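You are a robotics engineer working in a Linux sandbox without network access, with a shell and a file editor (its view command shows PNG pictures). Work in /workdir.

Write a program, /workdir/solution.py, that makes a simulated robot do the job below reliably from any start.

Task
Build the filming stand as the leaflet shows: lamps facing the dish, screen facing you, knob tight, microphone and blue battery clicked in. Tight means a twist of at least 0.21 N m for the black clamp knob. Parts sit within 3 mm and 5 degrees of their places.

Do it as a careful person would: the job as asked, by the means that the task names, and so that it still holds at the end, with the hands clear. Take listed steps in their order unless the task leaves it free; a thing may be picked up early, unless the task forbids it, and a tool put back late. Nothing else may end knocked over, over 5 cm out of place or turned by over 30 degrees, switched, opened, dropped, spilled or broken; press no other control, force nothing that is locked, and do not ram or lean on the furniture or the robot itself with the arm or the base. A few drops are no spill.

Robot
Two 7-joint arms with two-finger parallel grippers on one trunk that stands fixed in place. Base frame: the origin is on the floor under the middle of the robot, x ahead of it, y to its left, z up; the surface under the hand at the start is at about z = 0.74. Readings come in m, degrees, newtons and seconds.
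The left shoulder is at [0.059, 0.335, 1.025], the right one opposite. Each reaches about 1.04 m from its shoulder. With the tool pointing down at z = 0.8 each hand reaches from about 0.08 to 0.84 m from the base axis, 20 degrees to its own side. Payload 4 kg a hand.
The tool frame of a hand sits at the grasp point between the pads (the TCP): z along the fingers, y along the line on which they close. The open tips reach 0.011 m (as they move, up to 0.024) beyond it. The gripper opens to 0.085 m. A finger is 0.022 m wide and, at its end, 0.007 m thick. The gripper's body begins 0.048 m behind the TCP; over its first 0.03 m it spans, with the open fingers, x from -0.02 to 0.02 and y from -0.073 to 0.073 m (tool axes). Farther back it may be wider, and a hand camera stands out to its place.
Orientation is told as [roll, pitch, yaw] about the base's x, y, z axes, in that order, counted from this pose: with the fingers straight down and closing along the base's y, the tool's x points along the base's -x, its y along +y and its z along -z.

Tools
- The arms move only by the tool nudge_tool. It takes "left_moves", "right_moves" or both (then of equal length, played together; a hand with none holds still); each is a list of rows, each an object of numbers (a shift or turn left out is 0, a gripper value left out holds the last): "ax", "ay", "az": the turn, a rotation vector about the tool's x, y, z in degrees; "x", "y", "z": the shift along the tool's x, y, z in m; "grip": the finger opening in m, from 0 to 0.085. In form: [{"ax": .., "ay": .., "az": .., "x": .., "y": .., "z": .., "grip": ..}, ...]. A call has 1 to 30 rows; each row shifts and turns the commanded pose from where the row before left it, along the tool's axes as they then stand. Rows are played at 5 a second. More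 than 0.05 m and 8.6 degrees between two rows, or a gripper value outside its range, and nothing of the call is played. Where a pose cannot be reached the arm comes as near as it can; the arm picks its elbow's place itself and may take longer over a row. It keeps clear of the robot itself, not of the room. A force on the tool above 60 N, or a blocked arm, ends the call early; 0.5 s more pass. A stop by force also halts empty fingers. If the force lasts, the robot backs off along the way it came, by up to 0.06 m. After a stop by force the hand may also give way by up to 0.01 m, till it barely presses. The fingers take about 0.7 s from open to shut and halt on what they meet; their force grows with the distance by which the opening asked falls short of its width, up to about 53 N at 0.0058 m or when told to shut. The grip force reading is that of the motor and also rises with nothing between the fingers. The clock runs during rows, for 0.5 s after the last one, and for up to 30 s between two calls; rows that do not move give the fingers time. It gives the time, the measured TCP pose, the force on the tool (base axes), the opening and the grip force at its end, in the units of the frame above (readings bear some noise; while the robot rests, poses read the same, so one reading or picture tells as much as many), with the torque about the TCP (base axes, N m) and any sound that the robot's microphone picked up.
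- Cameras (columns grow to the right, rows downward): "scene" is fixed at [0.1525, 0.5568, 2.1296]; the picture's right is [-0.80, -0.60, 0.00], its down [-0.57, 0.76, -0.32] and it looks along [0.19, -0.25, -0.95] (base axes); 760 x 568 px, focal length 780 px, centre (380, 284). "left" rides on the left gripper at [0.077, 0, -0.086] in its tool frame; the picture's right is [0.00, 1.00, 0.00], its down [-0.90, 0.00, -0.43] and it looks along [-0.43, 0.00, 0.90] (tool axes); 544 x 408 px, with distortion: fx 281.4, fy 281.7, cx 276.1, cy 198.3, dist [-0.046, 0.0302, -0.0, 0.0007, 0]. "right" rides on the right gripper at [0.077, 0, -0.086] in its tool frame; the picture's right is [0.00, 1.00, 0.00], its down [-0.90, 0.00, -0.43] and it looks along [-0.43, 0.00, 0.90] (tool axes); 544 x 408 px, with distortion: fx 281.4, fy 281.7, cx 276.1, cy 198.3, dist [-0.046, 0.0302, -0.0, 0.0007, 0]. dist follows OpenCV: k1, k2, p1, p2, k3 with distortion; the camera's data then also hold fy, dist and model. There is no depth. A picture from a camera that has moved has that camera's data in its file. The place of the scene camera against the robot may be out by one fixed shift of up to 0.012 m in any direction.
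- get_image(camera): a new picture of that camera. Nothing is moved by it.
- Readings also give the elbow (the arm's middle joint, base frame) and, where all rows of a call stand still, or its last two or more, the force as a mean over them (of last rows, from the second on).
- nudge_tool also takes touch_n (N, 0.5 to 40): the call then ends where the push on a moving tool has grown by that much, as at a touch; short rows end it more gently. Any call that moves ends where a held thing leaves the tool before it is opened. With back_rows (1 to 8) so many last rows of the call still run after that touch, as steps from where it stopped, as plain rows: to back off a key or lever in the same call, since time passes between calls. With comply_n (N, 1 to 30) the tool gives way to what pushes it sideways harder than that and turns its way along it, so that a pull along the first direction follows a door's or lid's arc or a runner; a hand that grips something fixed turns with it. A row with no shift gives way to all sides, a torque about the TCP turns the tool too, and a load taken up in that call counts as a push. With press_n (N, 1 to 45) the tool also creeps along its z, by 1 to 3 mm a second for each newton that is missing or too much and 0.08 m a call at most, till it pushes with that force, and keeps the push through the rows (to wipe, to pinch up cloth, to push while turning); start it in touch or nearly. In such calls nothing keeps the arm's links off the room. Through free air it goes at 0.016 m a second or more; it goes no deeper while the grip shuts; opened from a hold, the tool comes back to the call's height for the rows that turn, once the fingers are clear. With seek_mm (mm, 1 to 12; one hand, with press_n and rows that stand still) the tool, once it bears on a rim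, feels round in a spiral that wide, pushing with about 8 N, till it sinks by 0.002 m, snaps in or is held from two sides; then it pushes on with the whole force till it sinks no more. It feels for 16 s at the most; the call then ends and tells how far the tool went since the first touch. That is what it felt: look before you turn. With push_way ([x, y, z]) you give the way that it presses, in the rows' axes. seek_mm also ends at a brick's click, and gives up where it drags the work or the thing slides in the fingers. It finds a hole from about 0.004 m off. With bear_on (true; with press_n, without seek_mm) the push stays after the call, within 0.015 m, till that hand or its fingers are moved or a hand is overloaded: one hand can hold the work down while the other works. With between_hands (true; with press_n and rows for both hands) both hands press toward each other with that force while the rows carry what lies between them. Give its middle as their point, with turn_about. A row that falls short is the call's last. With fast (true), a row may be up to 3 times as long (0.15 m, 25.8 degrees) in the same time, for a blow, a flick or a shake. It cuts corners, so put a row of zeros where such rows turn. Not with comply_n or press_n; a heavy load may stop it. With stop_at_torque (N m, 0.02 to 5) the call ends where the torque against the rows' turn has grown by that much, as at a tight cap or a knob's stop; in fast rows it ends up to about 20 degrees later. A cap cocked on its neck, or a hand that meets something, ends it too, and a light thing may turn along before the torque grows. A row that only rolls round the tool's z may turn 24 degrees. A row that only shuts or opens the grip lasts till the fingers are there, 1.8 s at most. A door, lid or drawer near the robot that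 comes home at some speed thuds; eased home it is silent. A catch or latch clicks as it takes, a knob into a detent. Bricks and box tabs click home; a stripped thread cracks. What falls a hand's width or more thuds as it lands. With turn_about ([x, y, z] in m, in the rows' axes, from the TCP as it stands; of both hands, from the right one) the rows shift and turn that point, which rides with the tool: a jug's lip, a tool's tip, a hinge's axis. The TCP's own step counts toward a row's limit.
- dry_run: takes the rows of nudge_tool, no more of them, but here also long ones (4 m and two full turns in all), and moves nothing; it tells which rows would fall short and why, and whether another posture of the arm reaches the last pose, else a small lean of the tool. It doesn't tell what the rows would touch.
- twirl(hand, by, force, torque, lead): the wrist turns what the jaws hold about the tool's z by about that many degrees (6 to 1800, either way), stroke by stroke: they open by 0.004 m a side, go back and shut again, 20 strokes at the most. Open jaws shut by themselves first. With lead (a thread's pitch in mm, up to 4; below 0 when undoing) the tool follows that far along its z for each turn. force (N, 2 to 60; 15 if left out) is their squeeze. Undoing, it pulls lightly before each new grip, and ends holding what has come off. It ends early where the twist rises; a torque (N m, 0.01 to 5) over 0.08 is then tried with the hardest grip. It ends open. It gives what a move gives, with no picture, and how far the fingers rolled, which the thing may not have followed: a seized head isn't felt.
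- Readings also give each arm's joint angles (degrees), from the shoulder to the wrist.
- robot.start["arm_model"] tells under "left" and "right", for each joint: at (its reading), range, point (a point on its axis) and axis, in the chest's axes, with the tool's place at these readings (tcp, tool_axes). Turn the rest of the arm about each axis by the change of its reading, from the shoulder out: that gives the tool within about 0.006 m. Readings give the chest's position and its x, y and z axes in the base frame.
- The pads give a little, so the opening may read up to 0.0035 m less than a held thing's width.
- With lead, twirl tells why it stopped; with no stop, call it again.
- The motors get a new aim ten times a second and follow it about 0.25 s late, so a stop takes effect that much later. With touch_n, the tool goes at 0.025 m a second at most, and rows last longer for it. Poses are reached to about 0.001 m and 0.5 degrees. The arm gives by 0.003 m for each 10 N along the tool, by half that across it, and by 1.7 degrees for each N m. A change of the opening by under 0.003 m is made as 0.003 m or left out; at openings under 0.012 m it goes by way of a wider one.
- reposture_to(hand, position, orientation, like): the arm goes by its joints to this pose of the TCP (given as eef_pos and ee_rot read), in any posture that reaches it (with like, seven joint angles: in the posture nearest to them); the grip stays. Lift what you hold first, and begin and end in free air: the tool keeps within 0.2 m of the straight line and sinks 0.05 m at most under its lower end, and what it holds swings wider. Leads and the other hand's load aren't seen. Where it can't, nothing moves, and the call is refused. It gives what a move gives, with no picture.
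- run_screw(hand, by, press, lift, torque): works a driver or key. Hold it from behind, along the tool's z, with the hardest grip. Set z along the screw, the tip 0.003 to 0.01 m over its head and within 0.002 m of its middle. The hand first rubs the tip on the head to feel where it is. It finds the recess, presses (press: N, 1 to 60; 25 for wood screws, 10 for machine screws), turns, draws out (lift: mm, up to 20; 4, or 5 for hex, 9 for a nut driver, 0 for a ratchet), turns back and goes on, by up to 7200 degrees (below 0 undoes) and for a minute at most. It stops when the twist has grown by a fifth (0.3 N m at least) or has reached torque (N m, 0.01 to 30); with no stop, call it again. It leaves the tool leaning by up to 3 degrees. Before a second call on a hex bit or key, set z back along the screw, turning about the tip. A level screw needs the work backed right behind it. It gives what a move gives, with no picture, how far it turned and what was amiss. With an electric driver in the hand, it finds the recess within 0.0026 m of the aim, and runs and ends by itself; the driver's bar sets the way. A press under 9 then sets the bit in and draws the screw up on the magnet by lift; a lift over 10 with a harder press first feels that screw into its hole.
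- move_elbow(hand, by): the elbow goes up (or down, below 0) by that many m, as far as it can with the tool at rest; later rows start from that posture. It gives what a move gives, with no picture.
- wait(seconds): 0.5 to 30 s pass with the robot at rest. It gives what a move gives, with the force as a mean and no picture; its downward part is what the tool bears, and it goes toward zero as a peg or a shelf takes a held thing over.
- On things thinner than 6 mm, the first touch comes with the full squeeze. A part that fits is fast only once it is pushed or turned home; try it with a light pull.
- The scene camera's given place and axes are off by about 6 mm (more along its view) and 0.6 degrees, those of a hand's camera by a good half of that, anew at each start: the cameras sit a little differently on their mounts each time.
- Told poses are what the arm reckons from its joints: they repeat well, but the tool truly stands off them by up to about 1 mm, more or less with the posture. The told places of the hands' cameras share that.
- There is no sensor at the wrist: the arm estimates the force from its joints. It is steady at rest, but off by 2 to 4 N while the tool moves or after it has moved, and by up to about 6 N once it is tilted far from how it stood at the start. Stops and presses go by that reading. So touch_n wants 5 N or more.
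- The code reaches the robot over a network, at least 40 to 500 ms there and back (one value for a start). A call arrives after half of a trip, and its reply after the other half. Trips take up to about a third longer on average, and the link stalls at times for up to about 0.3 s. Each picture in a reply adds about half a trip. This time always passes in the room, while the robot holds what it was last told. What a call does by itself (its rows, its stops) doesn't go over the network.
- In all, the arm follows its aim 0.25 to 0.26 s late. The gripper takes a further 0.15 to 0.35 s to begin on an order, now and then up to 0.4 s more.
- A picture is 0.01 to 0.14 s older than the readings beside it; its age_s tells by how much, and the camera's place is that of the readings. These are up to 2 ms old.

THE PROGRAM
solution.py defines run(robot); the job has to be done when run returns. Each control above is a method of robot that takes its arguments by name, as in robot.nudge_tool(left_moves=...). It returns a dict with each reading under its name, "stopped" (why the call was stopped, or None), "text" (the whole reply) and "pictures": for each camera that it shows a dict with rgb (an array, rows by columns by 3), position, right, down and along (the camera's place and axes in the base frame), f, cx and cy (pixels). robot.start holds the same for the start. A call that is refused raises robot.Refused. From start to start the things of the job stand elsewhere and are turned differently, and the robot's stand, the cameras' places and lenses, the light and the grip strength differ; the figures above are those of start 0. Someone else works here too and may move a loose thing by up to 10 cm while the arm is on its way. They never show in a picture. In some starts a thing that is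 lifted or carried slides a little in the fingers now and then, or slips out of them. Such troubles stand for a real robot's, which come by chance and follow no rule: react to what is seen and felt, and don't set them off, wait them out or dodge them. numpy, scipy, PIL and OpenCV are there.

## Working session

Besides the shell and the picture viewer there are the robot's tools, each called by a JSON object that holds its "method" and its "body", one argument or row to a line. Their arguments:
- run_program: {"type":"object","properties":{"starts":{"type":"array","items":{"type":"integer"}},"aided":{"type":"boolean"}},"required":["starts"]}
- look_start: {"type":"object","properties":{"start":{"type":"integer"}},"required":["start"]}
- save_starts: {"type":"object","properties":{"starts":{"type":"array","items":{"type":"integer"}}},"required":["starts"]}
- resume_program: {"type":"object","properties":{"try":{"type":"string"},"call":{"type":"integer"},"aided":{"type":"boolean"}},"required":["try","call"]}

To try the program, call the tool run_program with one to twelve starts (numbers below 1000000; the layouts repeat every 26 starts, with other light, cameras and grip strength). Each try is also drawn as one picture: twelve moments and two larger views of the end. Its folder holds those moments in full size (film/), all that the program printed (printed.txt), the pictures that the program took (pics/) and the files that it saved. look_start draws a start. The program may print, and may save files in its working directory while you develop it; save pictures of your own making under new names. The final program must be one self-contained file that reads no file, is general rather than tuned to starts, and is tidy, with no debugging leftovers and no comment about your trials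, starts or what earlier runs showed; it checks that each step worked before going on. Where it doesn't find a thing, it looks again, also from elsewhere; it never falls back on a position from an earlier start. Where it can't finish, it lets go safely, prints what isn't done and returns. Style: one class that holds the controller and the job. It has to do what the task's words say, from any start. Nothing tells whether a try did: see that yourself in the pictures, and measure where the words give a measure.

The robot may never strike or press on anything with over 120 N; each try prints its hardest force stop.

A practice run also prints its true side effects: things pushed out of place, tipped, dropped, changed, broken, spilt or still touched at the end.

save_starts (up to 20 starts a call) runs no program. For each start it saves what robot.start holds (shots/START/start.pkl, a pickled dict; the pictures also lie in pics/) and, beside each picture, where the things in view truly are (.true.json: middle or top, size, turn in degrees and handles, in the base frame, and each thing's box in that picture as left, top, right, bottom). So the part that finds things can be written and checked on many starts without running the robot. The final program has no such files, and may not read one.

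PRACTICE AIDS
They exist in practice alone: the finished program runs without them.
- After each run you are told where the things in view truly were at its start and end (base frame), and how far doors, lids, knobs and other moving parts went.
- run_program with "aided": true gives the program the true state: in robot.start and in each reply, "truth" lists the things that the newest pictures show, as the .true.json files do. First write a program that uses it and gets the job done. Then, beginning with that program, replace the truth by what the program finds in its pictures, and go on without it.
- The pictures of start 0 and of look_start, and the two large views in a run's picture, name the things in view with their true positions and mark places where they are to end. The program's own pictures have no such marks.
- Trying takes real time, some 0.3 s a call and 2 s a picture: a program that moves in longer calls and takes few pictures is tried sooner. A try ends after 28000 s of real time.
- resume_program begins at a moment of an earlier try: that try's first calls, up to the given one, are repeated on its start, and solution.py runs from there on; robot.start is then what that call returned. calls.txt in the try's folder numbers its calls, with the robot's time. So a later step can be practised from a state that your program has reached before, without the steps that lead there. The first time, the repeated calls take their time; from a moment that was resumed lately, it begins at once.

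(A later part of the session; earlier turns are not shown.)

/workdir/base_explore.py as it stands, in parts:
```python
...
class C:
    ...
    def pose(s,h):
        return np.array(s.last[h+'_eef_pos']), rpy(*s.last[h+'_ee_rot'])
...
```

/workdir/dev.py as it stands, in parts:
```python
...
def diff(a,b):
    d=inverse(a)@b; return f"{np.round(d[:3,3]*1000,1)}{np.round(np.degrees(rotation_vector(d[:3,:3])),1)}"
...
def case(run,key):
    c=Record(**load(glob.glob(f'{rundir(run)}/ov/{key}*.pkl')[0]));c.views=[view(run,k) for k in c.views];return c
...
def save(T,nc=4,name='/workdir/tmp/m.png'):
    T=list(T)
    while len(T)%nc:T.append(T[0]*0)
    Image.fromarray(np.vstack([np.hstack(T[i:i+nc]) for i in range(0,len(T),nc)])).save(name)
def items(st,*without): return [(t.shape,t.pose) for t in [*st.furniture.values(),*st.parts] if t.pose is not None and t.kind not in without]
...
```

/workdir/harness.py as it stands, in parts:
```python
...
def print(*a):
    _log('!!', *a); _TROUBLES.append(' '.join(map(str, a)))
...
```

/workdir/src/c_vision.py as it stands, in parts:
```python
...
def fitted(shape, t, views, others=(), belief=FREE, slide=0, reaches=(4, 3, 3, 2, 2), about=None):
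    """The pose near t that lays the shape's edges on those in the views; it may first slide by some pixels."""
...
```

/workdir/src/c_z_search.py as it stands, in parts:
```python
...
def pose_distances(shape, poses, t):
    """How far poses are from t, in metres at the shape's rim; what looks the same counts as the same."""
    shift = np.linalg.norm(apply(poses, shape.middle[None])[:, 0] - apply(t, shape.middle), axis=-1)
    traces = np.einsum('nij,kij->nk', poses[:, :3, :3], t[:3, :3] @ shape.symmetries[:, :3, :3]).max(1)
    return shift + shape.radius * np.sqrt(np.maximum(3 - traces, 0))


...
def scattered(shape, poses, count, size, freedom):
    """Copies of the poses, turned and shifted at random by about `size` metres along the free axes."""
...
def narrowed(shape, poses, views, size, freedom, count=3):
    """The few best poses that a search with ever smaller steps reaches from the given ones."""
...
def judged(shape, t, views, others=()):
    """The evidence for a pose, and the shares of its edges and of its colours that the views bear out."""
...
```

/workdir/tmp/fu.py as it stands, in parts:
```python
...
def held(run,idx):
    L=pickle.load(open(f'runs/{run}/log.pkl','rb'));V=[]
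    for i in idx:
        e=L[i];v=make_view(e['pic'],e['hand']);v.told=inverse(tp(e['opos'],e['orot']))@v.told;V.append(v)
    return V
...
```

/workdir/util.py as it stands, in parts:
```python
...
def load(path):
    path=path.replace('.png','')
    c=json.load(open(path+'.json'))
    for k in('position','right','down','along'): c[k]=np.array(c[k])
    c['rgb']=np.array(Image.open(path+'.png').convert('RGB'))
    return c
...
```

View /workdir/runs/026_start107/film.png

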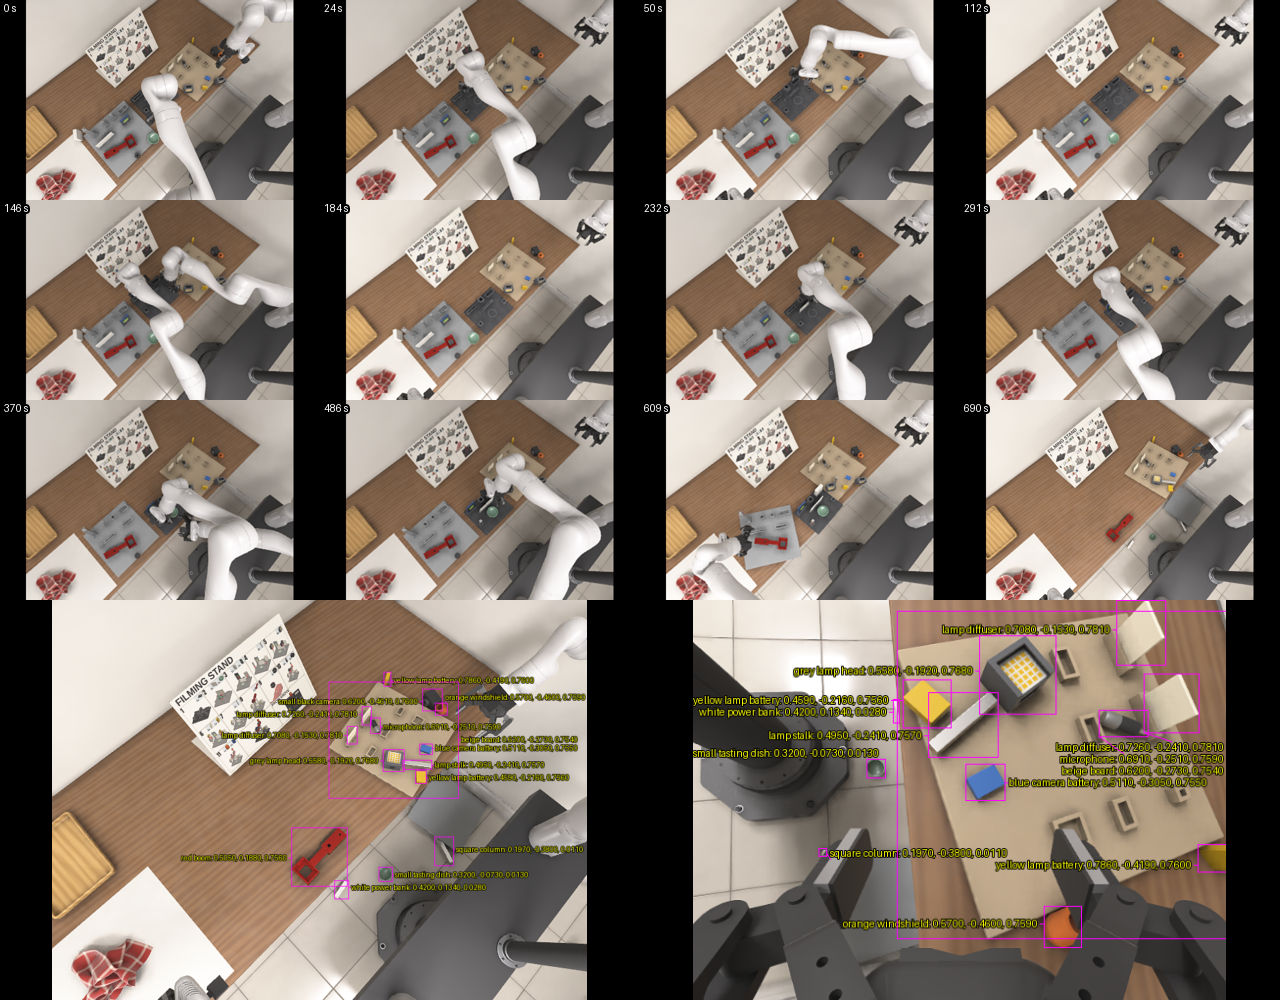

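{"method": "resume_program", "body": {
  "try": "022_start107",
  "call": 348
}}

```text
start 107: the program ran to its end; ended at 628 s after 3 calls; force stops 0; side effects: fr knob on the floor; fr left is still touched; picture: runs/027_start107/film.png
truly, at the start (base frame, m): camera stand base middle [0.668, 0.08, 0.772], turned -90.0 degrees; small tasting dish middle [0.487, 0.265, 0.763], turned -64.0 degrees; white reflector card middle [0.668, 0.465, 0.79], turned -90.0 degrees; blue monitor middle [0.668, 0.31, 0.807], turned -90.0 degrees; white power bank middle [0.802, 0.561, 0.782], turned -31.0 degrees; square column middle [0.748, 0.495, 0.843], turned -90.0 degrees; red boom middle [0.582, 0.437, 0.766], turned -14.0 degrees; small black camera middle [0.615, -0.449, 0.76], turned 156.0 degrees; orange windshield middle [0.565, -0.455, 0.759], turned -169.0 degrees; lamp stalk middle [0.748, 0.41, 0.795], turned -90.0 degrees; grey lamp head middle [0.552, -0.104, 0.775], turned -128.0 degrees; yellow lamp battery middle [0.783, -0.408, 0.76], turned -58.0 degrees; lamp diffuser middle [0.734, -0.134, 0.781], turned -86.0 degrees; lamp stalk middle [0.748, 0.35, 0.795], turned -90.0 degrees; grey lamp head middle [0.449, -0.292, 0.77], turned -118.0 degrees; yellow lamp battery middle [0.487, -0.185, 0.77], turned -149.0 degrees
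truly, at the end (base frame, m): camera stand base middle [0.508, 0.029, 0.772], turned -86.0 degrees; small tasting dish middle [0.478, 0.026, 0.768], turned 14.0 degrees; white reflector card middle [0.532, 0.03, 0.795], turned -86.0 degrees; blue monitor middle [0.575, 0.111, 0.812], turned -86.0 degrees; white power bank middle [0.585, -0.044, 0.797], turned -86.0 degrees; square column middle [0.756, 0.382, 0.843], turned -122.0 degrees; red boom middle [0.56, 0.373, 0.766], turned -51.0 degrees; small black camera middle [0.615, -0.449, 0.76], turned 156.0 degrees; orange windshield middle [0.565, -0.455, 0.759], turned -169.0 degrees; lamp stalk middle [0.556, -0.172, 0.795], turned -150.0 degrees; grey lamp head middle [0.551, -0.124, 0.775], turned -122.0 degrees; yellow lamp battery middle [0.784, -0.412, 0.76], turned -57.0 degrees; lamp diffuser middle [0.733, -0.138, 0.781], turned -86.0 degrees; lamp stalk middle [0.472, 0.127, 0.8], turned 4.0 degrees; grey lamp head middle [0.445, -0.296, 0.77], turned -122.0 degrees; yellow lamp battery middle [0.486, -0.191, 0.77], turned -149.0 degrees
```

{"method": "resume_program", "body": {
  "try": "022_start107",
  "call": 349
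}}

```text
start 107: the program ran to its end; ended at 630 s after 3 calls; force stops 0; side effects: fr knob on the floor; fr left is still touched; picture: runs/028_start107/film.png
truly, at the start (base frame, m): camera stand base middle [0.668, 0.08, 0.772], turned -90.0 degrees; small tasting dish middle [0.487, 0.265, 0.763], turned -64.0 degrees; white reflector card middle [0.668, 0.465, 0.79], turned -90.0 degrees; blue monitor middle [0.668, 0.31, 0.807], turned -90.0 degrees; white power bank middle [0.802, 0.561, 0.782], turned -31.0 degrees; square column middle [0.748, 0.495, 0.843], turned -90.0 degrees; red boom middle [0.582, 0.437, 0.766], turned -14.0 degrees; small black camera middle [0.615, -0.449, 0.76], turned 156.0 degrees; orange windshield middle [0.565, -0.455, 0.759], turned -169.0 degrees; lamp stalk middle [0.748, 0.41, 0.795], turned -90.0 degrees; grey lamp head middle [0.552, -0.104, 0.775], turned -128.0 degrees; yellow lamp battery middle [0.783, -0.408, 0.76], turned -58.0 degrees; lamp diffuser middle [0.734, -0.134, 0.781], turned -86.0 degrees; lamp stalk middle [0.748, 0.35, 0.795], turned -90.0 degrees; grey lamp head middle [0.449, -0.292, 0.77], turned -118.0 degrees; yellow lamp battery middle [0.487, -0.185, 0.77], turned -149.0 degrees
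truly, at the end (base frame, m): camera stand base middle [0.508, 0.029, 0.772], turned -86.0 degrees; small tasting dish middle [0.478, 0.026, 0.768], turned 14.0 degrees; white reflector card middle [0.532, 0.03, 0.795], turned -86.0 degrees; blue monitor middle [0.575, 0.111, 0.812], turned -86.0 degrees; white power bank middle [0.585, -0.044, 0.797], turned -86.0 degrees; square column middle [0.743, 0.384, 0.881], turned -122.0 degrees; red boom middle [0.56, 0.373, 0.786], turned -51.0 degrees; small black camera middle [0.615, -0.449, 0.76], turned 156.0 degrees; orange windshield middle [0.565, -0.455, 0.759], turned -169.0 degrees; lamp stalk middle [0.556, -0.172, 0.795], turned -150.0 degrees; grey lamp head middle [0.551, -0.124, 0.775], turned -122.0 degrees; yellow lamp battery middle [0.784, -0.412, 0.76], turned -57.0 degrees; lamp diffuser middle [0.733, -0.138, 0.781], turned -86.0 degrees; lamp stalk middle [0.472, 0.127, 0.8], turned 4.0 degrees; grey lamp head middle [0.445, -0.296, 0.77], turned -122.0 degrees; yellow lamp battery middle [0.486, -0.191, 0.77], turned -149.0 degrees
```

{"method": "resume_program", "body": {
  "try": "022_start126",
  "call": 154
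}}

```text
start 126: the program ran to its end; ended at 284 s after 3 calls; force stops 0; side effects: fr card is still touched; picture: runs/029_start126/film.png
truly, at the start (base frame, m): camera stand base middle [0.474, 0.074, 0.772], turned 164.0 degrees; small tasting dish middle [0.345, 0.269, 0.763], turned -123.0 degrees; white reflector card middle [0.518, 0.465, 0.79], turned -90.0 degrees; blue monitor middle [0.518, 0.31, 0.807], turned -90.0 degrees; white power bank middle [0.598, 0.275, 0.792], turned -90.0 degrees; square column middle [0.598, 0.495, 0.843], turned -90.0 degrees; red boom middle [0.458, 0.357, 0.766], turned -176.0 degrees; small black camera middle [0.59, -0.377, 0.773], turned 140.0 degrees; orange windshield middle [0.548, -0.232, 0.768], turned -131.0 degrees; lamp stalk middle [0.598, 0.41, 0.795], turned -90.0 degrees; grey lamp head middle [0.342, -0.116, 0.775], turned -46.0 degrees; yellow lamp battery middle [0.638, -0.122, 0.77], turned -165.0 degrees; lamp diffuser middle [0.593, -0.13, 0.781], turned -90.0 degrees; lamp stalk middle [0.598, 0.35, 0.795], turned -90.0 degrees; grey lamp head middle [0.366, -0.384, 0.775], turned 42.0 degrees; yellow lamp battery middle [0.472, -0.171, 0.77], turned -116.0 degrees
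truly, at the end (base frame, m): camera stand base middle [0.472, 0.081, 0.772], turned -90.0 degrees; small tasting dish middle [0.345, 0.269, 0.763], turned -123.0 degrees; white reflector card middle [0.423, -0.168, 0.812], turned -90.0 degrees; blue monitor middle [0.518, 0.31, 0.807], turned -90.0 degrees; white power bank middle [0.598, 0.275, 0.792], turned -90.0 degrees; square column middle [0.598, 0.495, 0.843], turned -90.0 degrees; red boom middle [0.458, 0.357, 0.766], turned -176.0 degrees; small black camera middle [0.59, -0.377, 0.773], turned 140.0 degrees; orange windshield middle [0.548, -0.232, 0.768], turned -131.0 degrees; lamp stalk middle [0.598, 0.41, 0.795], turned -90.0 degrees; grey lamp head middle [0.342, -0.116, 0.775], turned -46.0 degrees; yellow lamp battery middle [0.638, -0.122, 0.77], turned -165.0 degrees; lamp diffuser middle [0.593, -0.13, 0.781], turned -90.0 degrees; lamp stalk middle [0.598, 0.35, 0.795], turned -90.0 degrees; grey lamp head middle [0.366, -0.384, 0.775], turned 42.0 degrees; yellow lamp battery middle [0.487, -0.14, 0.765], turned 125.0 degrees
```

```bash
cd /workdir && for r in 027_start107 028_start107; do grep -v "^right\|chest\|elbow" runs/$r/log.txt; done; grep -v "^left\|chest\|elbow" runs/029_start126/log.txt; python -c "
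from PIL import Image; import numpy as np
f=['027_start107/now_left','028_start107/now_left','025_start126/now_left','029_start126/now_right']
a=[np.array(Image.open('runs/'+x+'.png').convert('RGB')) for x in f]
Image.fromarray(np.vstack([np.hstack(a[:2]),np.hstack(a[2:])])).save('tmp/m.png')"
```

```text
clock: 627.4
left_eef_pos: [0.6587, 0.3801, 0.7791]
left_ee_rot: [3.7, -0.1, -122.0]
left_wrist_force: [-1.9, 0.0, 2.9]
left_mean force: [-2.0, -0.02, 2.77]
left_wrist_torque: [0.0, -0.08, 0.05]
left_width: 0.0149
left_grasp_force: 40.4
left_joint angles: [-1.5, 52.9, 8.9, 74.8, -12.3, 50.5, -43.5]
left joints allow a turn about the tool's z of: [260.0, -160.0]
clock: 629.5
left_eef_pos: [0.6584, 0.38, 0.809]
left_ee_rot: [4.0, 0.1, -122.3]
left_wrist_force: [-1.8, 0.6, -12.5]
left_wrist_torque: [0.18, -0.76, -0.07]
left_width: 0.0145
left_grasp_force: 41.2
left_joint angles: [-1.4, 50.1, 9.2, 74.4, -11.9, 53.2, -43.7]
left joints allow a turn about the tool's z of: [260.0, -160.0]
clock: 282.6
right_eef_pos: [0.4228, -0.1487, 0.8441]
right_ee_rot: [0.0, -32.1, -89.8]
right_wrist_force: [-2.1, -2.7, 11.9]
right_mean force: [-1.82, -2.77, 9.92]
right_wrist_torque: [0.32, 0.35, -0.04]
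right_width: 0.0042
right_grasp_force: 46.4
right_joint angles: [58.6, 44.1, 24.5, 94.6, 9.1, 64.7, 47.3]
right joints allow a turn about the tool's z of: [290.0, -180.0]
```

View /workdir/tmp/m.png

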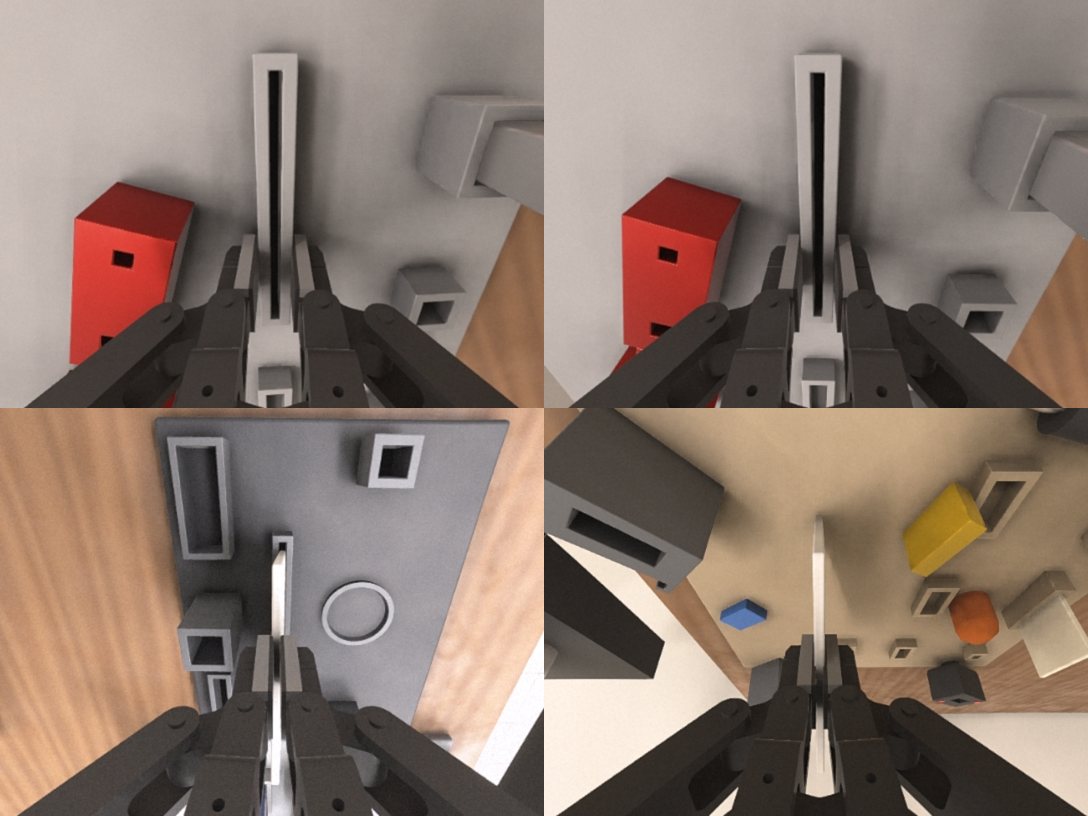

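```bash
cd /workdir && sed -n '165,250p' runs/026_start107/calls.txt | awk '{printf "%s:%s:%s ", $1,int($2),substr($4,1,1)}'; echo; grep -n "def judged" -A28 src/c_vision.py src/c_z_search.py | cut -d- -f3- | cut -c1-200; cat > tmp/heldstat.py <<'E'
from dev import *
from multiprocessing import Pool
def one(f):
    r=f.split('/')[1];k=os.path.basename(f)[:8];c=case(r,k);belief,size,freedom,about=c.args
    near = judged(c.shape, fitted(c.shape, c.t, c.views, c.known, belief, 3, about=about), c.views, c.known)
    far = narrowed(c.shape, scattered(c.shape, c.t[None], 600, size, freedom), c.views, 0.5 * size, freedom, 1)[0]
    far = judged(c.shape, fitted(c.shape, far, c.views, c.known, belief, about=about), c.views, c.known)
    was = judged(c.shape,c.pose,c.views,c.known)
    d=lambda x:pose_distances(c.shape,x.pose[None],c.t)[0]*1000
    return r,k,f.split('_')[-1][:-4],len(c.views),[(d(x),x.due,x.edges,x.colours,x.evidence,diff(c.t,x.pose)) for x in (near,far,was)]
if __name__=='__main__':
    fs=sorted(f for p in sys.argv[1:] for f in glob.glob(f'runs/{p}*/ov/*see_held*.pkl'))
    R=Pool(2).map(one,fs);pickle.dump(R,open('tmp/held.pkl','wb'));print(len(R))
E
time python tmp/heldstat.py 017 023
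```

```text
165:296:n 166:298:n 167:298:g 168:302:n 169:302:g 170:304:n 171:310:n 172:311:n 173:313:n 174:319:n 175:319:g 176:320:n 177:321:n 178:322:g 179:326:n 180:330:m 181:331:g 182:334:n 183:335:n 184:337:n 185:339:n 186:340:n 187:341:n 188:341:g 189:346:n 190:346:g 191:348:n 192:350:n 193:352:n 194:353:n 195:357:n 196:359:m 197:359:g 198:360:n 199:361:n 200:361:g 201:369:n 202:372:m 203:372:g 204:377:n 205:379:m 206:380:n 207:383:n 208:384:n 209:385:n 210:387:n 211:387:g 212:391:n 213:394:m 214:394:g 215:396:n 216:401:n 217:403:n 218:404:n 219:410:n 220:410:g 221:411:n 222:412:n 223:412:g 224:414:n 225:417:m 226:417:g 227:420:n 228:421:n 229:424:n 230:427:n 231:429:n 232:430:n 233:433:n 234:436:n 235:436:g 236:438:n 237:438:g 238:442:n 239:442:g 240:444:n 241:444:g 242:450:n 243:450:g 244:452:n 245:452:g 246:455:n 247:458:m 248:458:g 249:461:n 250:463:n 
src/c_z_search.py:218:def judged(shape, t, views, others=()):
    """The evidence for a pose, and the shares of its edges and of its colours that the views bear out."""
    due, found = edge_match(shape, t, views, others)
    shown = matching = 0
    for view in views:
        eye = view.camera[:3, 3]
        points = apply(t, shape.skin)
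        areas = np.sum(unit(eye - points) * (shape.skin_normals @ t[:3, :3].T), 1)
        row, column, seen = lookups(view, *apply(inverse(view.camera), points).T)
        index = np.nonzero(seen & (areas > 0))[0]
        index = index[::len(index) // 250 + 1]
        index = index[~hidden(view, points[index], others) & ~boxes_hide(placed(shape.solids, t), eye, points[index])]
        shown += areas[index].sum()
        matching += areas[index] @ PAINT_TABLES[shape.skin_paints[index], view.tones[row[index], column[index]]]
    edges, colours = found / (due + 20), matching / (shown + 1)
    return Record(pose=t, due=due, edges=edges, colours=colours, evidence=(found - 0.25 * due) * colours)


def is_plausible(found):
    return found.due > 60 and found.edges > 0.36 and found.colours > 0.45


def is_certain(found):
    return found.due > 300 and found.edges > 0.54 and found.colours > 0.6


def is_settled(found):
    return is_certain(found) and found.lead > 0.25

617
real	1m2.692s
user	1m53.874s
sys	0m8.766s
```

```bash
cd /workdir && python - <<'E'
import pickle,numpy as np
R=pickle.load(open('tmp/held.pkl','rb'))
f=lambda x:f"d={x[0]:.0f} due={x[1]:.0f} e={x[2]:.2f} c={x[3]:.2f} ev={x[4]:.0f}"
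for r,k,kind,n,(near,far,was) in R:
    if was[0]>3.5 or (far[0]>3.5 and far[4]>near[4]*1.15+5) or near[2]<0.35:
        print(r[:3],r[9:],k,kind,n,'| near',f(near),'| far',f(far),'| used',f(was),was[5].replace('  ',' '))
import collections
by=collections.defaultdict(list)
for r,k,kind,n,(near,far,was) in R: by[kind,n].append(near[:4])
for k,v in sorted(by.items()): v=np.array(v); print(k,len(v),'d',np.percentile(v[:,0],[50,90]).round(1),'e',np.percentile(v[:,2],[5,50]).round(2),'c',np.percentile(v[:,3],[5,50]).round(2))
E
```

```text
017 101 0227_037 stalk 1 | near d=0 due=127 e=0.65 c=0.00 ev=0 | far d=35 due=73 e=0.30 c=0.69 ev=7 | used d=0 due=127 e=0.65 c=0.00 ev=0 [ 0. -0.1 -0.1][0.2 0. 0. ]
017 101 0255_046 stalk 1 | near d=2 due=168 e=0.36 c=0.06 ev=1 | far d=15 due=127 e=0.37 c=0.14 ev=3 | used d=23 due=88 e=0.45 c=0.26 ev=7 [ -0. -21.9  4.6][-16.  0.  0.]
017 101 0261_049 stalk 2 | near d=2 due=275 e=0.33 c=0.46 ev=14 | far d=23 due=518 e=0.62 c=0.31 ev=63 | used d=23 due=532 e=0.41 c=0.32 ev=31 [ 0. 22.2 -2.1][15.6 -0. -0.1]
017 101 0360_099 diffuser 2 | near d=2 due=346 e=0.52 c=0.87 ev=90 | far d=5 due=369 e=0.72 c=0.87 ev=165 | used d=5 due=368 e=0.65 c=0.87 ev=139 [-1.2 0.4 -3.4][ 0.3 2.6 -0.1]
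017 78 0132_030 powerbank 2 | near d=1 due=901 e=0.47 c=0.95 ev=195 | far d=4 due=1020 e=0.52 c=0.95 ev=270 | used d=4 due=1022 e=0.49 c=0.95 ev=238 [0.2 0.4 0.9][-1.9 -0.3 0. ]
017 80 0185_045 stalk 1 | near d=0 due=189 e=0.39 c=0.40 ev=13 | far d=28 due=223 e=0.41 c=0.49 ev=21 | used d=12 due=213 e=0.49 c=0.49 ev=30 [-7.2 0.1 2.3][ 0.1 12. -0. ]
017 80 0205_053 stalk 2 | near d=1 due=331 e=0.35 c=0.41 ev=17 | far d=13 due=346 e=0.50 c=0.41 ev=39 | used d=1 due=323 e=0.42 c=0.38 ev=24 [ 0.8 -0.2 0. ][-0.1 -0.2 0. ]
017 80 0219_058 stalk 2 | near d=1 due=320 e=0.40 c=0.39 ev=22 | far d=12 due=375 e=0.55 c=0.43 ev=52 | used d=13 due=385 e=0.60 c=0.39 ev=57 [ 8.7 -0.2 -2.6][ -0.2 -11.4  0. ]
017 80 0430_151 knob 1 | near d=1 due=325 e=0.17 c=0.85 ev=-20 | far d=3 due=320 e=0.58 c=0.91 ev=106 | used d=3 due=332 e=0.56 c=0.91 ev=104 [2.2 0.1 2.3][-0. -0.4 0. ]
017 82 0351_111 yellowbattery 2 | near d=1 due=323 e=0.60 c=0.96 ev=120 | far d=8 due=367 e=0.72 c=0.87 ev=163 | used d=7 due=367 e=0.72 c=0.87 ev=162 [-0.  2. -3.5][ 7.9 -0. -0.1]
017 90 0074_006 card 2 | near d=5 due=756 e=0.52 c=0.94 ev=198 | far d=10 due=785 e=0.72 c=0.95 ev=365 | used d=10 due=774 e=0.67 c=0.95 ev=326 [ 3.2 0.8 -6. ][ 0.6 -3.1 -0.2]
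017 90 0324_112 yellowbattery 1 | near d=2 due=287 e=0.33 c=0.85 ev=25 | far d=7 due=290 e=0.45 c=0.82 ev=56 | used d=7 due=290 e=0.46 c=0.82 ev=58 [ 0.1 -5.5 -2.6][-4.3 -0.1 0.1]
017 90 0330_116 yellowbattery 2 | near d=3 due=340 e=0.53 c=0.79 ev=84 | far d=10 due=347 e=0.68 c=0.92 ev=148 | used d=8 due=345 e=0.59 c=0.92 ev=119 [ 0.3 6.4 -3.3][ 4.1 -0.3 -0. ]
017 93 0206_041 stalk 1 | near d=0 due=141 e=0.48 c=0.51 ev=21 | far d=52 due=173 e=0.11 c=0.79 ev=-17 | used d=6 due=184 e=0.52 c=0.56 ev=33 [ 5.8 0.1 -1.2][-0.1 -4.9 -0. ]
017 93 0213_044 stalk 2 | near d=3 due=325 e=0.38 c=0.40 ev=20 | far d=6 due=319 e=0.51 c=0.44 ev=42 | used d=3 due=326 e=0.38 c=0.39 ev=19 [-3.3 0.1 -0. ][ 0.  1.9 -0. ]
017 99 0498_173 camera 1 | near d=2 due=858 e=0.22 c=0.74 ev=-16 | far d=36 due=463 e=0.22 c=0.81 ev=-10 | used d=35 due=427 e=0.24 c=0.68 ev=-1 [ -0. -12.8  8.9][-43.8 -0.1  0. ]
023 105 0254_052 stalk 1 | near d=1 due=141 e=0.34 c=0.40 ev=8 | far d=6 due=182 e=0.64 c=0.38 ev=32 | used d=1 due=141 e=0.34 c=0.40 ev=8 [ 1.2 0. -0.3][ 0. -0.5 0. ]
023 109 0149_033 powerbank 2 | near d=2 due=652 e=0.34 c=0.90 ev=59 | far d=10 due=584 e=0.64 c=0.90 ev=217 | used d=9 due=584 e=0.61 c=0.90 ev=202 [ 2.7 -0.6 -7.5][-0.4 -2. -0.2]
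023 109 0212_056 head 1 | near d=0 due=1085 e=0.19 c=0.84 ev=-47 | far d=32 due=1017 e=0.24 c=0.91 ev=-8 | used d=17 due=1059 e=0.28 c=0.91 ev=38 [ 0. 12.5 -7.6][ 5.6 -0.1 0.1]
023 109 0219_060 head 2 | near d=1 due=1125 e=0.13 c=0.91 ev=-122 | far d=26 due=1007 e=0.51 c=0.98 ev=269 | used d=26 due=1007 e=0.51 c=0.98 ev=269 [ -0.1 -1.6 -15.3][11.8 0.2 -0. ]
023 109 0349_115 diffuser 2 | near d=2 due=302 e=0.40 c=0.76 ev=40 | far d=10 due=266 e=0.49 c=0.78 ev=57 | used d=2 due=291 e=0.34 c=0.79 ev=26 [ 0.6 -0.2 -1.9][-0.3 0.4 -0. ]
023 109 0460_156 boom 1 | near d=2 due=2074 e=0.21 c=0.85 ev=-64 | far d=25 due=2215 e=0.40 c=0.95 ev=322 | used d=18 due=2209 e=0.33 c=0.94 ev=168 [-0.  4.7 2.2][ 8.4 -0.1 0.1]
023 109 0467_160 boom 2 | near d=2 due=3475 e=0.28 c=0.76 ev=72 | far d=28 due=3141 e=0.53 c=0.91 ev=817 | used d=21 due=3067 e=0.28 c=0.82 ev=87 [ -0.1 -0.4 -10.5][-6.2 0. -0.1]
023 109 0474_163 boom 1 | near d=2 due=1872 e=0.26 c=0.88 ev=23 | far d=12 due=2032 e=0.62 c=0.99 ev=759 | used d=12 due=2038 e=0.61 c=0.99 ev=738 [ 0.1 -1.4 -1.6][ 5.  0.1 -0.1]
023 109 0639_212 windshield 1 | near d=0 due=120 e=0.34 c=0.64 ev=12 | far d=3 due=122 e=0.34 c=0.64 ev=12 | used d=0 due=120 e=0.34 c=0.64 ev=12 [-0.1 0. -0.1][-0. -0. -0.]
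023 109 0672_226 bluebattery 1 | near d=0 due=99 e=0.50 c=0.80 ev=28 | far d=12 due=179 e=0.61 c=0.49 ev=38 | used d=4 due=184 e=0.54 c=0.59 ev=38 [-0.3 -3.8 -0.1][-6.6 0.  0. ]
023 109 0678_230 bluebattery 2 | near d=1 due=362 e=0.43 c=0.59 ev=43 | far d=5 due=289 e=0.49 c=0.79 ev=64 | used d=5 due=293 e=0.51 c=0.78 ev=67 [-0.  3.5 -1.7][5.3 0. 0. ]
023 111 0336_112 yellowbattery 1 | near d=2 due=286 e=0.19 c=0.88 ev=-12 | far d=5 due=261 e=0.60 c=0.96 ev=99 | used d=5 due=293 e=0.54 c=0.96 ev=93 [-0.1 1.1 -2.6][-3.5 0.  0. ]
023 112 0371_120 yellowbattery 2 | near d=1 due=407 e=0.53 c=0.81 ev=102 | far d=4 due=397 e=0.71 c=0.84 ev=164 | used d=1 due=429 e=0.49 c=0.79 ev=89 [0.1 0. 0.5][-0.6 -0.2 -0.1]
023 112 0406_135 boom 1 | near d=2 due=1063 e=0.16 c=0.92 ev=-81 | far d=18 due=1123 e=0.41 c=0.98 ev=179 | used d=19 due=1106 e=0.42 c=0.98 ev=192 [ 0.  4.9 -5. ][-6.1 0. -0.2]
023 112 0412_139 boom 2 | near d=2 due=2406 e=0.35 c=0.92 ev=237 | far d=11 due=2426 e=0.68 c=0.94 ev=995 | used d=11 due=2408 e=0.66 c=0.94 ev=938 [ 0.1 -6.3 -3.2][1.9 0. 0.2]
023 112 0512_182 windshield 1 | near d=0 due=123 e=0.31 c=0.64 ev=9 | far d=1 due=123 e=0.31 c=0.65 ev=9 | used d=0 due=123 e=0.31 c=0.64 ev=9 [-0.2 -0. -0. ][-0.  0.2 -0. ]
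023 122 0521_184 windshield 1 | near d=0 due=131 e=0.34 c=0.68 ev=12 | far d=3 due=158 e=0.24 c=0.69 ev=3 | used d=0 due=131 e=0.34 c=0.68 ev=12 [0.1 0. 0.1][0. 0.1 0. ]
023 124 0190_042 stalk 2 | near d=1 due=238 e=0.67 c=0.13 ev=15 | far d=32 due=420 e=0.24 c=0.60 ev=1 | used d=38 due=364 e=0.43 c=0.39 ev=29 [ 0. 18.1 29.8][ 7.8 0. -0. ]
023 124 0533_185 windshield 1 | near d=0 due=147 e=0.35 c=0.66 ev=14 | far d=6 due=129 e=0.43 c=0.69 ev=22 | used d=6 due=129 e=0.44 c=0.69 ev=23 [ 3.2 -0. -0.3][ -0. -12. -0.]
023 126 0585_184 windshield 1 | near d=0 due=144 e=0.26 c=0.65 ev=4 | far d=7 due=135 e=0.36 c=0.66 ev=15 | used d=7 due=135 e=0.38 c=0.66 ev=16 [ 4.2 0. -0. ][ 0. -14.2  0. ]
023 126 0592_188 windshield 2 | near d=1 due=274 e=0.30 c=0.71 ev=13 | far d=5 due=277 e=0.41 c=0.71 ev=38 | used d=8 due=271 e=0.50 c=0.70 ev=54 [-3.8 -0.  1.5][-0. 15. -0.]
('bluebattery', 1) 11 d [0.6 1. ] e [0.5 0.6] c [0.32 0.62]
('bluebattery', 2) 11 d [1.2 2. ] e [0.47 0.66] c [0.48 0.79]
('boom', 1) 16 d [1.  2.2] e [0.2  0.59] c [0.87 0.99]
('boom', 2) 16 d [1.2 1.6] e [0.33 0.56] c [0.82 0.94]
('camera', 1) 16 d [1.2 1.6] e [0.33 0.6 ] c [0.68 0.94]
('camera', 2) 15 d [0.8 1.2] e [0.44 0.53] c [0.78 0.92]
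('card', 1) 17 d [0.5 0.8] e [0.59 0.66] c [0.64 0.73]
('card', 2) 17 d [1.2 2. ] e [0.52 0.68] c [0.94 0.95]
('column', 1) 16 d [0.7 1.1] e [0.46 0.57] c [0.12 0.83]
('column', 2) 16 d [1.3 1.7] e [0.52 0.59] c [0.5  0.93]
('diffuser', 1) 30 d [0.4 0.7] e [0.5  0.58] c [0.26 0.54]
('diffuser', 2) 30 d [1. 2.] e [0.5  0.67] c [0.64 0.83]
('dish', 1) 17 d [0.5 0.7] e [0.65 0.74] c [0.85 0.97]
('dish', 2) 17 d [0.5 0.8] e [0.59 0.65] c [0.8  0.95]
('head', 1) 38 d [0.6 1. ] e [0.46 0.62] c [0.72 0.97]
('head', 2) 37 d [0.7 1. ] e [0.39 0.59] c [0.78 0.94]
('knob', 1) 15 d [0.5 0.7] e [0.47 0.67] c [0.9  0.94]
('knob', 2) 15 d [0.6 1.1] e [0.54 0.64] c [0.91 0.94]
('microphone', 1) 20 d [0.5 1.2] e [0.46 0.68] c [0.45 0.7 ]
('microphone', 2) 18 d [0.6 1. ] e [0.48 0.62] c [0.41 0.71]
('monitor', 1) 17 d [0.8 1.2] e [0.48 0.61] c [0.91 0.94]
('monitor', 2) 17 d [1.2 1.8] e [0.42 0.54] c [0.77 0.79]
('powerbank', 1) 20 d [1.4 2.5] e [0.36 0.58] c [0.49 0.78]
('powerbank', 2) 20 d [0.8 2.3] e [0.41 0.54] c [0.35 0.88]
('stalk', 1) 35 d [0.6 1. ] e [0.38 0.57] c [0.09 0.37]
('stalk', 2) 35 d [0.8 1.6] e [0.37 0.64] c [0.13 0.45]
('windshield', 1) 6 d [0.2 0.5] e [0.27 0.34] c [0.64 0.65]
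('windshield', 2) 6 d [1.2 1.3] e [0.32 0.47] c [0.61 0.67]
('yellowbattery', 1) 37 d [0.7 1.4] e [0.41 0.55] c [0.85 0.9 ]
('yellowbattery', 2) 36 d [0.9 1.5] e [0.49 0.59] c [0.78 0.88]
```

{"method": "resume_program", "body": {
  "try": "022_start107",
  "call": 226
}}

```text
start 107: the program ran to its end; ended at 418 s after 3 calls; force stops 0; side effects: fr stalk0 is still touched; picture: runs/030_start107/film.png
truly, at the start (base frame, m): camera stand base middle [0.668, 0.08, 0.772], turned -90.0 degrees; small tasting dish middle [0.487, 0.265, 0.763], turned -64.0 degrees; white reflector card middle [0.668, 0.465, 0.79], turned -90.0 degrees; blue monitor middle [0.668, 0.31, 0.807], turned -90.0 degrees; white power bank middle [0.802, 0.561, 0.782], turned -31.0 degrees; square column middle [0.748, 0.495, 0.843], turned -90.0 degrees; red boom middle [0.582, 0.437, 0.766], turned -14.0 degrees; small black camera middle [0.615, -0.449, 0.76], turned 156.0 degrees; orange windshield middle [0.565, -0.455, 0.759], turned -169.0 degrees; lamp stalk middle [0.748, 0.41, 0.795], turned -90.0 degrees; grey lamp head middle [0.552, -0.104, 0.775], turned -128.0 degrees; yellow lamp battery middle [0.783, -0.408, 0.76], turned -58.0 degrees; lamp diffuser middle [0.734, -0.134, 0.781], turned -86.0 degrees; lamp stalk middle [0.748, 0.35, 0.795], turned -90.0 degrees; grey lamp head middle [0.449, -0.292, 0.77], turned -118.0 degrees; yellow lamp battery middle [0.487, -0.185, 0.77], turned -149.0 degrees
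truly, at the end (base frame, m): camera stand base middle [0.547, 0.076, 0.772], turned -90.0 degrees; small tasting dish middle [0.518, 0.076, 0.768], turned 10.0 degrees; white reflector card middle [0.571, 0.076, 0.795], turned -90.0 degrees; blue monitor middle [0.62, 0.154, 0.812], turned -90.0 degrees; white power bank middle [0.619, -0.002, 0.797], turned -90.0 degrees; square column middle [0.748, 0.495, 0.843], turned -90.0 degrees; red boom middle [0.582, 0.437, 0.766], turned -14.0 degrees; orange windshield middle [0.565, -0.455, 0.759], turned -169.0 degrees; lamp stalk middle [0.492, -0.023, 0.837], turned -90.0 degrees; grey lamp head middle [0.552, -0.104, 0.775], turned -128.0 degrees; yellow lamp battery middle [0.783, -0.408, 0.76], turned -58.0 degrees; lamp diffuser middle [0.734, -0.134, 0.781], turned -86.0 degrees; lamp stalk middle [0.518, 0.176, 0.8], turned 0.0 degrees; grey lamp head middle [0.449, -0.292, 0.77], turned -118.0 degrees; yellow lamp battery middle [0.487, -0.185, 0.77], turned -149.0 degrees; lamp diffuser middle [0.74, -0.223, 0.781], turned -86.0 degrees
```

```bash
cd /workdir && sed -n 1,217p src/c_z_search.py
```

```text
# ---------------------------------------------------------------------------------------------
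# Finding things: colours say roughly where, then many poses are tried against the pictures.
# ---------------------------------------------------------------------------------------------

def sphere_points(count):
    heights = 1 - 2 * (np.arange(count) + 0.5) / count
    return turn(EZ, 137.508 * np.arange(count)) @ EX * np.sqrt(1 - heights ** 2)[:, None] + heights[:, None] * EZ


SIGHTS = sphere_points(240).astype(np.float32)
CHANCE = np.random.default_rng(0)


def spaced(weights, count):
    total = np.cumsum(weights)
    return np.searchsorted(total, (np.arange(count) + 0.5) / count * total[-1])


def aspects(shape):
    """For each line of sight, a fixed number of the edge and skin samples that the shape shows along it."""
    if not hasattr(shape, 'aspects'):
        count, rows = 48 if shape.radius < 0.08 else 120, []
        for sight in SIGHTS:
            eye = shape.middle + max(0.3, 3 * shape.radius) * sight
            lengths = facing_weights(shape, eye) * shape.lengths * np.sqrt(1.001 - (shape.tangents @ sight) ** 2)
            lengths[lengths > 0] *= ~shape_hides(shape, np.eye(4), eye, shape.points[lengths > 0])
            areas = np.maximum(shape.skin_normals @ sight, 0)
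            areas[areas > 0] *= ~boxes_hide(shape.solids, eye, shape.skin[areas > 0])
            edges, skin = spaced(lengths, count), spaced(areas, count)
            rows.append((np.vstack([shape.points[edges], shape.skin[skin]]).T, shape.tangents[edges].T,
                         shape.skin_paints[skin], lengths.sum(), areas.sum()))
        points, tangents, paints, lengths, areas = map(np.array, zip(*rows))
        shape.aspects = Record(points=points.astype(np.float32), tangents=tangents.astype(np.float32), paints=paints,
                               lengths=lengths / lengths.mean(), areas=areas / areas.mean(), count=count)
    return shape.aspects


def lookups(view, x, y, depth):
    """Rows and columns for coordinates in the camera's frame, and whether the view shows these points."""
    x, y = x / np.maximum(depth, 1e-3), y / np.maximum(depth, 1e-3)
    square = np.minimum(x * x + y * y, 4)
    gain = 1 + square * (float(view.dist[0]) + square * float(view.dist[1]))
    column, row = [(v * gain * float(f) + float(c + 0.5)).astype(np.int32) for v, f, c in zip((x, y), view.focal, view.centre)]
    shown = (depth > 0.02) & (column >= 0) & (column < view.size[0]) & (row >= 0) & (row < view.size[1])
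    row, column = row * shown, column * shown
    return row, column, shown & (depth < view.blind_depths[row // CELL, column // CELL])


def pose_scores(shape, poses, views, blur):
    """How well each pose goes with the views, by edges (within `blur` metres) and by colours; up to about 1 each."""
    table, totals, weight = aspects(shape), np.zeros((2, len(poses))), np.full(len(poses), 0.3)
    count = table.count
    for view in views:
        local = (inverse(view.camera) @ poses).astype(np.float32)
        r, p = local[:, :3, :3], local[:, :3, 3:]
        aspect = np.argmax((-(np.swapaxes(p, 1, 2) @ r)[:, 0] - shape.middle.astype(np.float32)) @ SIGHTS.T, 1)
        x, y, depth = np.swapaxes(r @ table.points[aspect] + p, 0, 1)
        row, column, shown = lookups(view, x, y, depth)
        tx, ty, tz = np.swapaxes(r @ table.tangents[aspect], 0, 1)
        bins = np.round(np.arctan2(ty * depth[:, :count] - y[:, :count] * tz, tx * depth[:, :count] - x[:, :count] * tz)
                        * np.float32(8 / np.pi)).astype(np.int32) & 7
        spread = np.hypot(1, blur * view.focal[0] / max(np.linalg.norm(p[0]), 0.1))
        edges = closeness(spread)[view.distances[bins, row[:, :count], column[:, :count]]]
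        colours = PAINT_TABLES[table.paints[aspect], view.tones[row[:, count:], column[:, count:]]]
        totals[0] += table.lengths[aspect] * np.mean((edges - 0.3) * shown[:, :count], 1) / 0.7
        totals[1] += table.areas[aspect] * np.mean((colours - 0.5) * shown[:, count:], 1) / 0.5
        weight += shown.mean(1)
    return totals / weight.max()


def overall_scores(shape, poses, views, blur):
    """Edges and colours as one score; the right colour counts little where no edges go with it."""
    edges, colours = pose_scores(shape, poses, views, blur)
    return edges + np.minimum(colours, colours * np.clip(edges + 0.55, 0, 1))


def paint_map(view, paint, known=()):
    """How well each pixel goes with a paint, less what the known things, given as (shape, pose), account for."""
    explained = np.zeros(view.tones.shape, np.float32)
    for shape, t in known:
        if PAINT_TABLES[list(PAINTS).index(paint)] @ shape.tones > 1:
            row, column, shown = lookups(view, *apply(inverse(view.camera) @ t, shape.skin).T)
            cover = np.zeros(view.blind_depths.shape, np.uint8)
            cover[row[shown] // CELL, column[shown] // CELL] = 1
            cover = cv2.dilate(cover, np.ones((3, 3), np.uint8)).repeat(CELL, 0).repeat(CELL, 1)
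            explained = np.maximum(explained, cover * shape.tones[view.tones])
    return PAINT_TABLES[list(PAINTS).index(paint), view.tones] * (1 - explained)


def part_map(view, shape, known, edge):
    """The paint map for a shape, less blobs that are too wide for it and the floor before the table's edge."""
    values, eye = paint_map(view, shape.paint, known), view.camera[:3, 3]
    _, labels, stats, _ = cv2.connectedComponentsWithStats((values > 0.6).astype(np.uint8))
    sheets = stats[:, cv2.CC_STAT_AREA] > (2.2 * shape.radius * view.focal[0] / (eye[2] - TABLE)) ** 2
    floor = (cell_rays(view) - eye) @ np.cross(EY, (edge, 0, TABLE) - eye) > 0
    return values * ~((labels > 0) & sheets[labels] | floor.repeat(CELL, 0).repeat(CELL, 1))


def colour_votes(views, maps, points):
    """The share of the views in which each point lies on a paint, given a map of it for each view."""
    total, count = np.zeros(points.shape[:-1]), np.full(points.shape[:-1], 0.7)
    for view, values in zip(views, maps):
        row, column, shown = lookups(view, *np.moveaxis(apply(inverse(view.camera), points).astype(np.float32), -1, 0))
        total += values[row, column] * shown
        count += shown
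    return total / count


def grid_between(low, high, steps):
    return np.stack(np.meshgrid(*[np.arange(a, b + 1e-6, s) for a, b, s in zip(low, high, steps)], indexing='ij'), -1)


def colour_spots(shape, views, known, low, high):
    """Places between two corners where the views agree on a spot of the shape's paint, the likeliest first."""
    step = np.clip(shape.radius / 6, 0.005, 0.012)
    grid = grid_between(low, high, (step, step, 0.011))
    votes = colour_votes(views, (part_map(view, shape, known, low[0] + 0.01) for view in views), grid) ** 2
    width = 0.4 * shape.radius / step
    field = (cv2.GaussianBlur(votes, (0, 0), width) - 0.7 * cv2.GaussianBlur(votes, (0, 0), 2.5 * width)).reshape(votes.shape)
    first = field.max()
    while field.max() > max(0.15 * first, 0.005):
        spot = grid[np.unravel_index(np.argmax(field), field.shape)]
        field[np.linalg.norm(grid[:, :, 0, :2] - spot[:2], axis=-1) < max(0.8 * shape.radius, 0.02)] = 0
        yield spot


def best_views(views, point, most):
    """Those views that show a point best."""
    def worth(view):
        probes = point + 0.012 * np.vstack([np.eye(3), -np.eye(3)])
        return lookups(view, *apply(inverse(view.camera), probes).T)[2].mean() ** 2 / np.linalg.norm(view.camera[:3, 3] - point)

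    worths = np.array([worth(view) for view in views])
    return [views[k] for k in np.argsort(-worths)[:most] if worths[k] > 0]


def pose_distances(shape, poses, t):
    """How far poses are from t, in metres at the shape's rim; what looks the same counts as the same."""
    shift = np.linalg.norm(apply(poses, shape.middle[None])[:, 0] - apply(t, shape.middle), axis=-1)
    traces = np.einsum('nij,kij->nk', poses[:, :3, :3], t[:3, :3] @ shape.symmetries[:, :3, :3]).max(1)
    return shift + shape.radius * np.sqrt(np.maximum(3 - traces, 0))


def best_distinct(shape, poses, scores, apart, count):
    left, chosen = np.argsort(-scores)[:40 * count], []
    while len(left) and len(chosen) < count:
        chosen.append(left[0])
        left = left[pose_distances(shape, poses[left], poses[left[0]]) > apart]
    return poses[chosen]


def scattered(shape, poses, count, size, freedom):
    """Copies of the poses, turned and shifted at random by about `size` metres along the free axes."""
    poses = np.repeat(poses, count, 0)
    changes = CHANCE.normal(size=(len(poses), 6)) * size * CHANCE.uniform(0.2, 1.2, (len(poses), 1)) @ freedom
    changes[::count] = 0
    r = Rotation.from_rotvec(changes[:, :3] * 1.3 / shape.radius).as_matrix() @ poses[:, :3, :3]
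    return pose(r, apply(poses, shape.middle[None])[:, 0] + changes[:, 3:] - r @ shape.middle)


ON_TABLE, SLIDING, ANYHOW = np.diag([0.0, 0, 1, 1, 1, 0]), np.diag([0, 0, 0.1, 1, 1, 0]), np.eye(6)


def narrowed(shape, poses, views, size, freedom, count=3):
    """The few best poses that a search with ever smaller steps reaches from the given ones."""
    for keep in (30, 22, 16, 12, 8, 6, count):
        scores = overall_scores(shape, poses, views, 0.6 * size)
        best = best_distinct(shape, poses, scores, 0.3 * shape.radius, keep)
        poses, size = scattered(shape, best, 400 // keep, size, freedom), max(0.68 * size, 0.7 * MM)
    return best


FACES = np.array([swing(way, EZ) for way in (EZ, -EZ, EX, -EX, EY, -EY)])
QUARTER_TURNS = np.concatenate([turn(EZ, yaw) @ FACES for yaw in (0, 90, 180, 270)])


def floor_heights(known, points):
    """The height of the table, or of the board that lies on it, under each point."""
    heights = np.full(len(points), TABLE)
    for shape, t in known:
        if shape.floor:
            heights[(np.abs(apply(inverse(t), points)[:, :2]) < shape.hull.halves[0, :2]).all(1)] = TABLE + shape.floor
    return heights


def lying_poses(shape, yaw_step):
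    """The different ways in which a shape lies flat at height 0, with its middle over the origin."""
    poses = []
    for face, yaw in itertools.product(FACES, range(0, 360, yaw_step)):
        r = turn(EZ, yaw) @ face
        t = pose(r, -((shape.corners - shape.middle) @ face[2]).min() * EZ - r @ shape.middle)
        if not poses or pose_distances(shape, np.array(poses), t).min() > 0.14 * shape.radius:
            poses.append(t)
    return np.array(poses)


def swept_spots(shape, views, known, low, high):
    """Places where the shape fits best when it is tried all over whatever has its paint."""
    step, lying = max(0.22 * shape.radius, 0.006), lying_poses(shape, 20)
    points = grid_between(low, high, (step, step, 1)).reshape(-1, 3)
    points[:, 2] = floor_heights(known, points)
    parts = [item for item in known if not item[0].floor]
    points = points[colour_votes(views, (paint_map(view, shape.paint, parts) for view in views), points + 0.01 * EZ) > 0.3]
    tiles, scores = (points[:, :2] // 0.08) @ (1, 100), np.zeros(len(points))
    for tile in np.unique(tiles):
        here = points[tiles == tile]
        poses = shifted(lying, here[:, None]).reshape(-1, 4, 4)
        near = best_views(views, here.mean(0), 6)
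        scores[tiles == tile] = overall_scores(shape, poses, near, 0.45 * step).reshape(len(here), -1).max(1)
    while scores.max(initial=0) > 0.3:
        spot = points[np.argmax(scores)]
        scores[np.linalg.norm(points - spot, axis=1) < 0.8 * shape.radius] = 0
        yield spot + 0.015 * EZ
```

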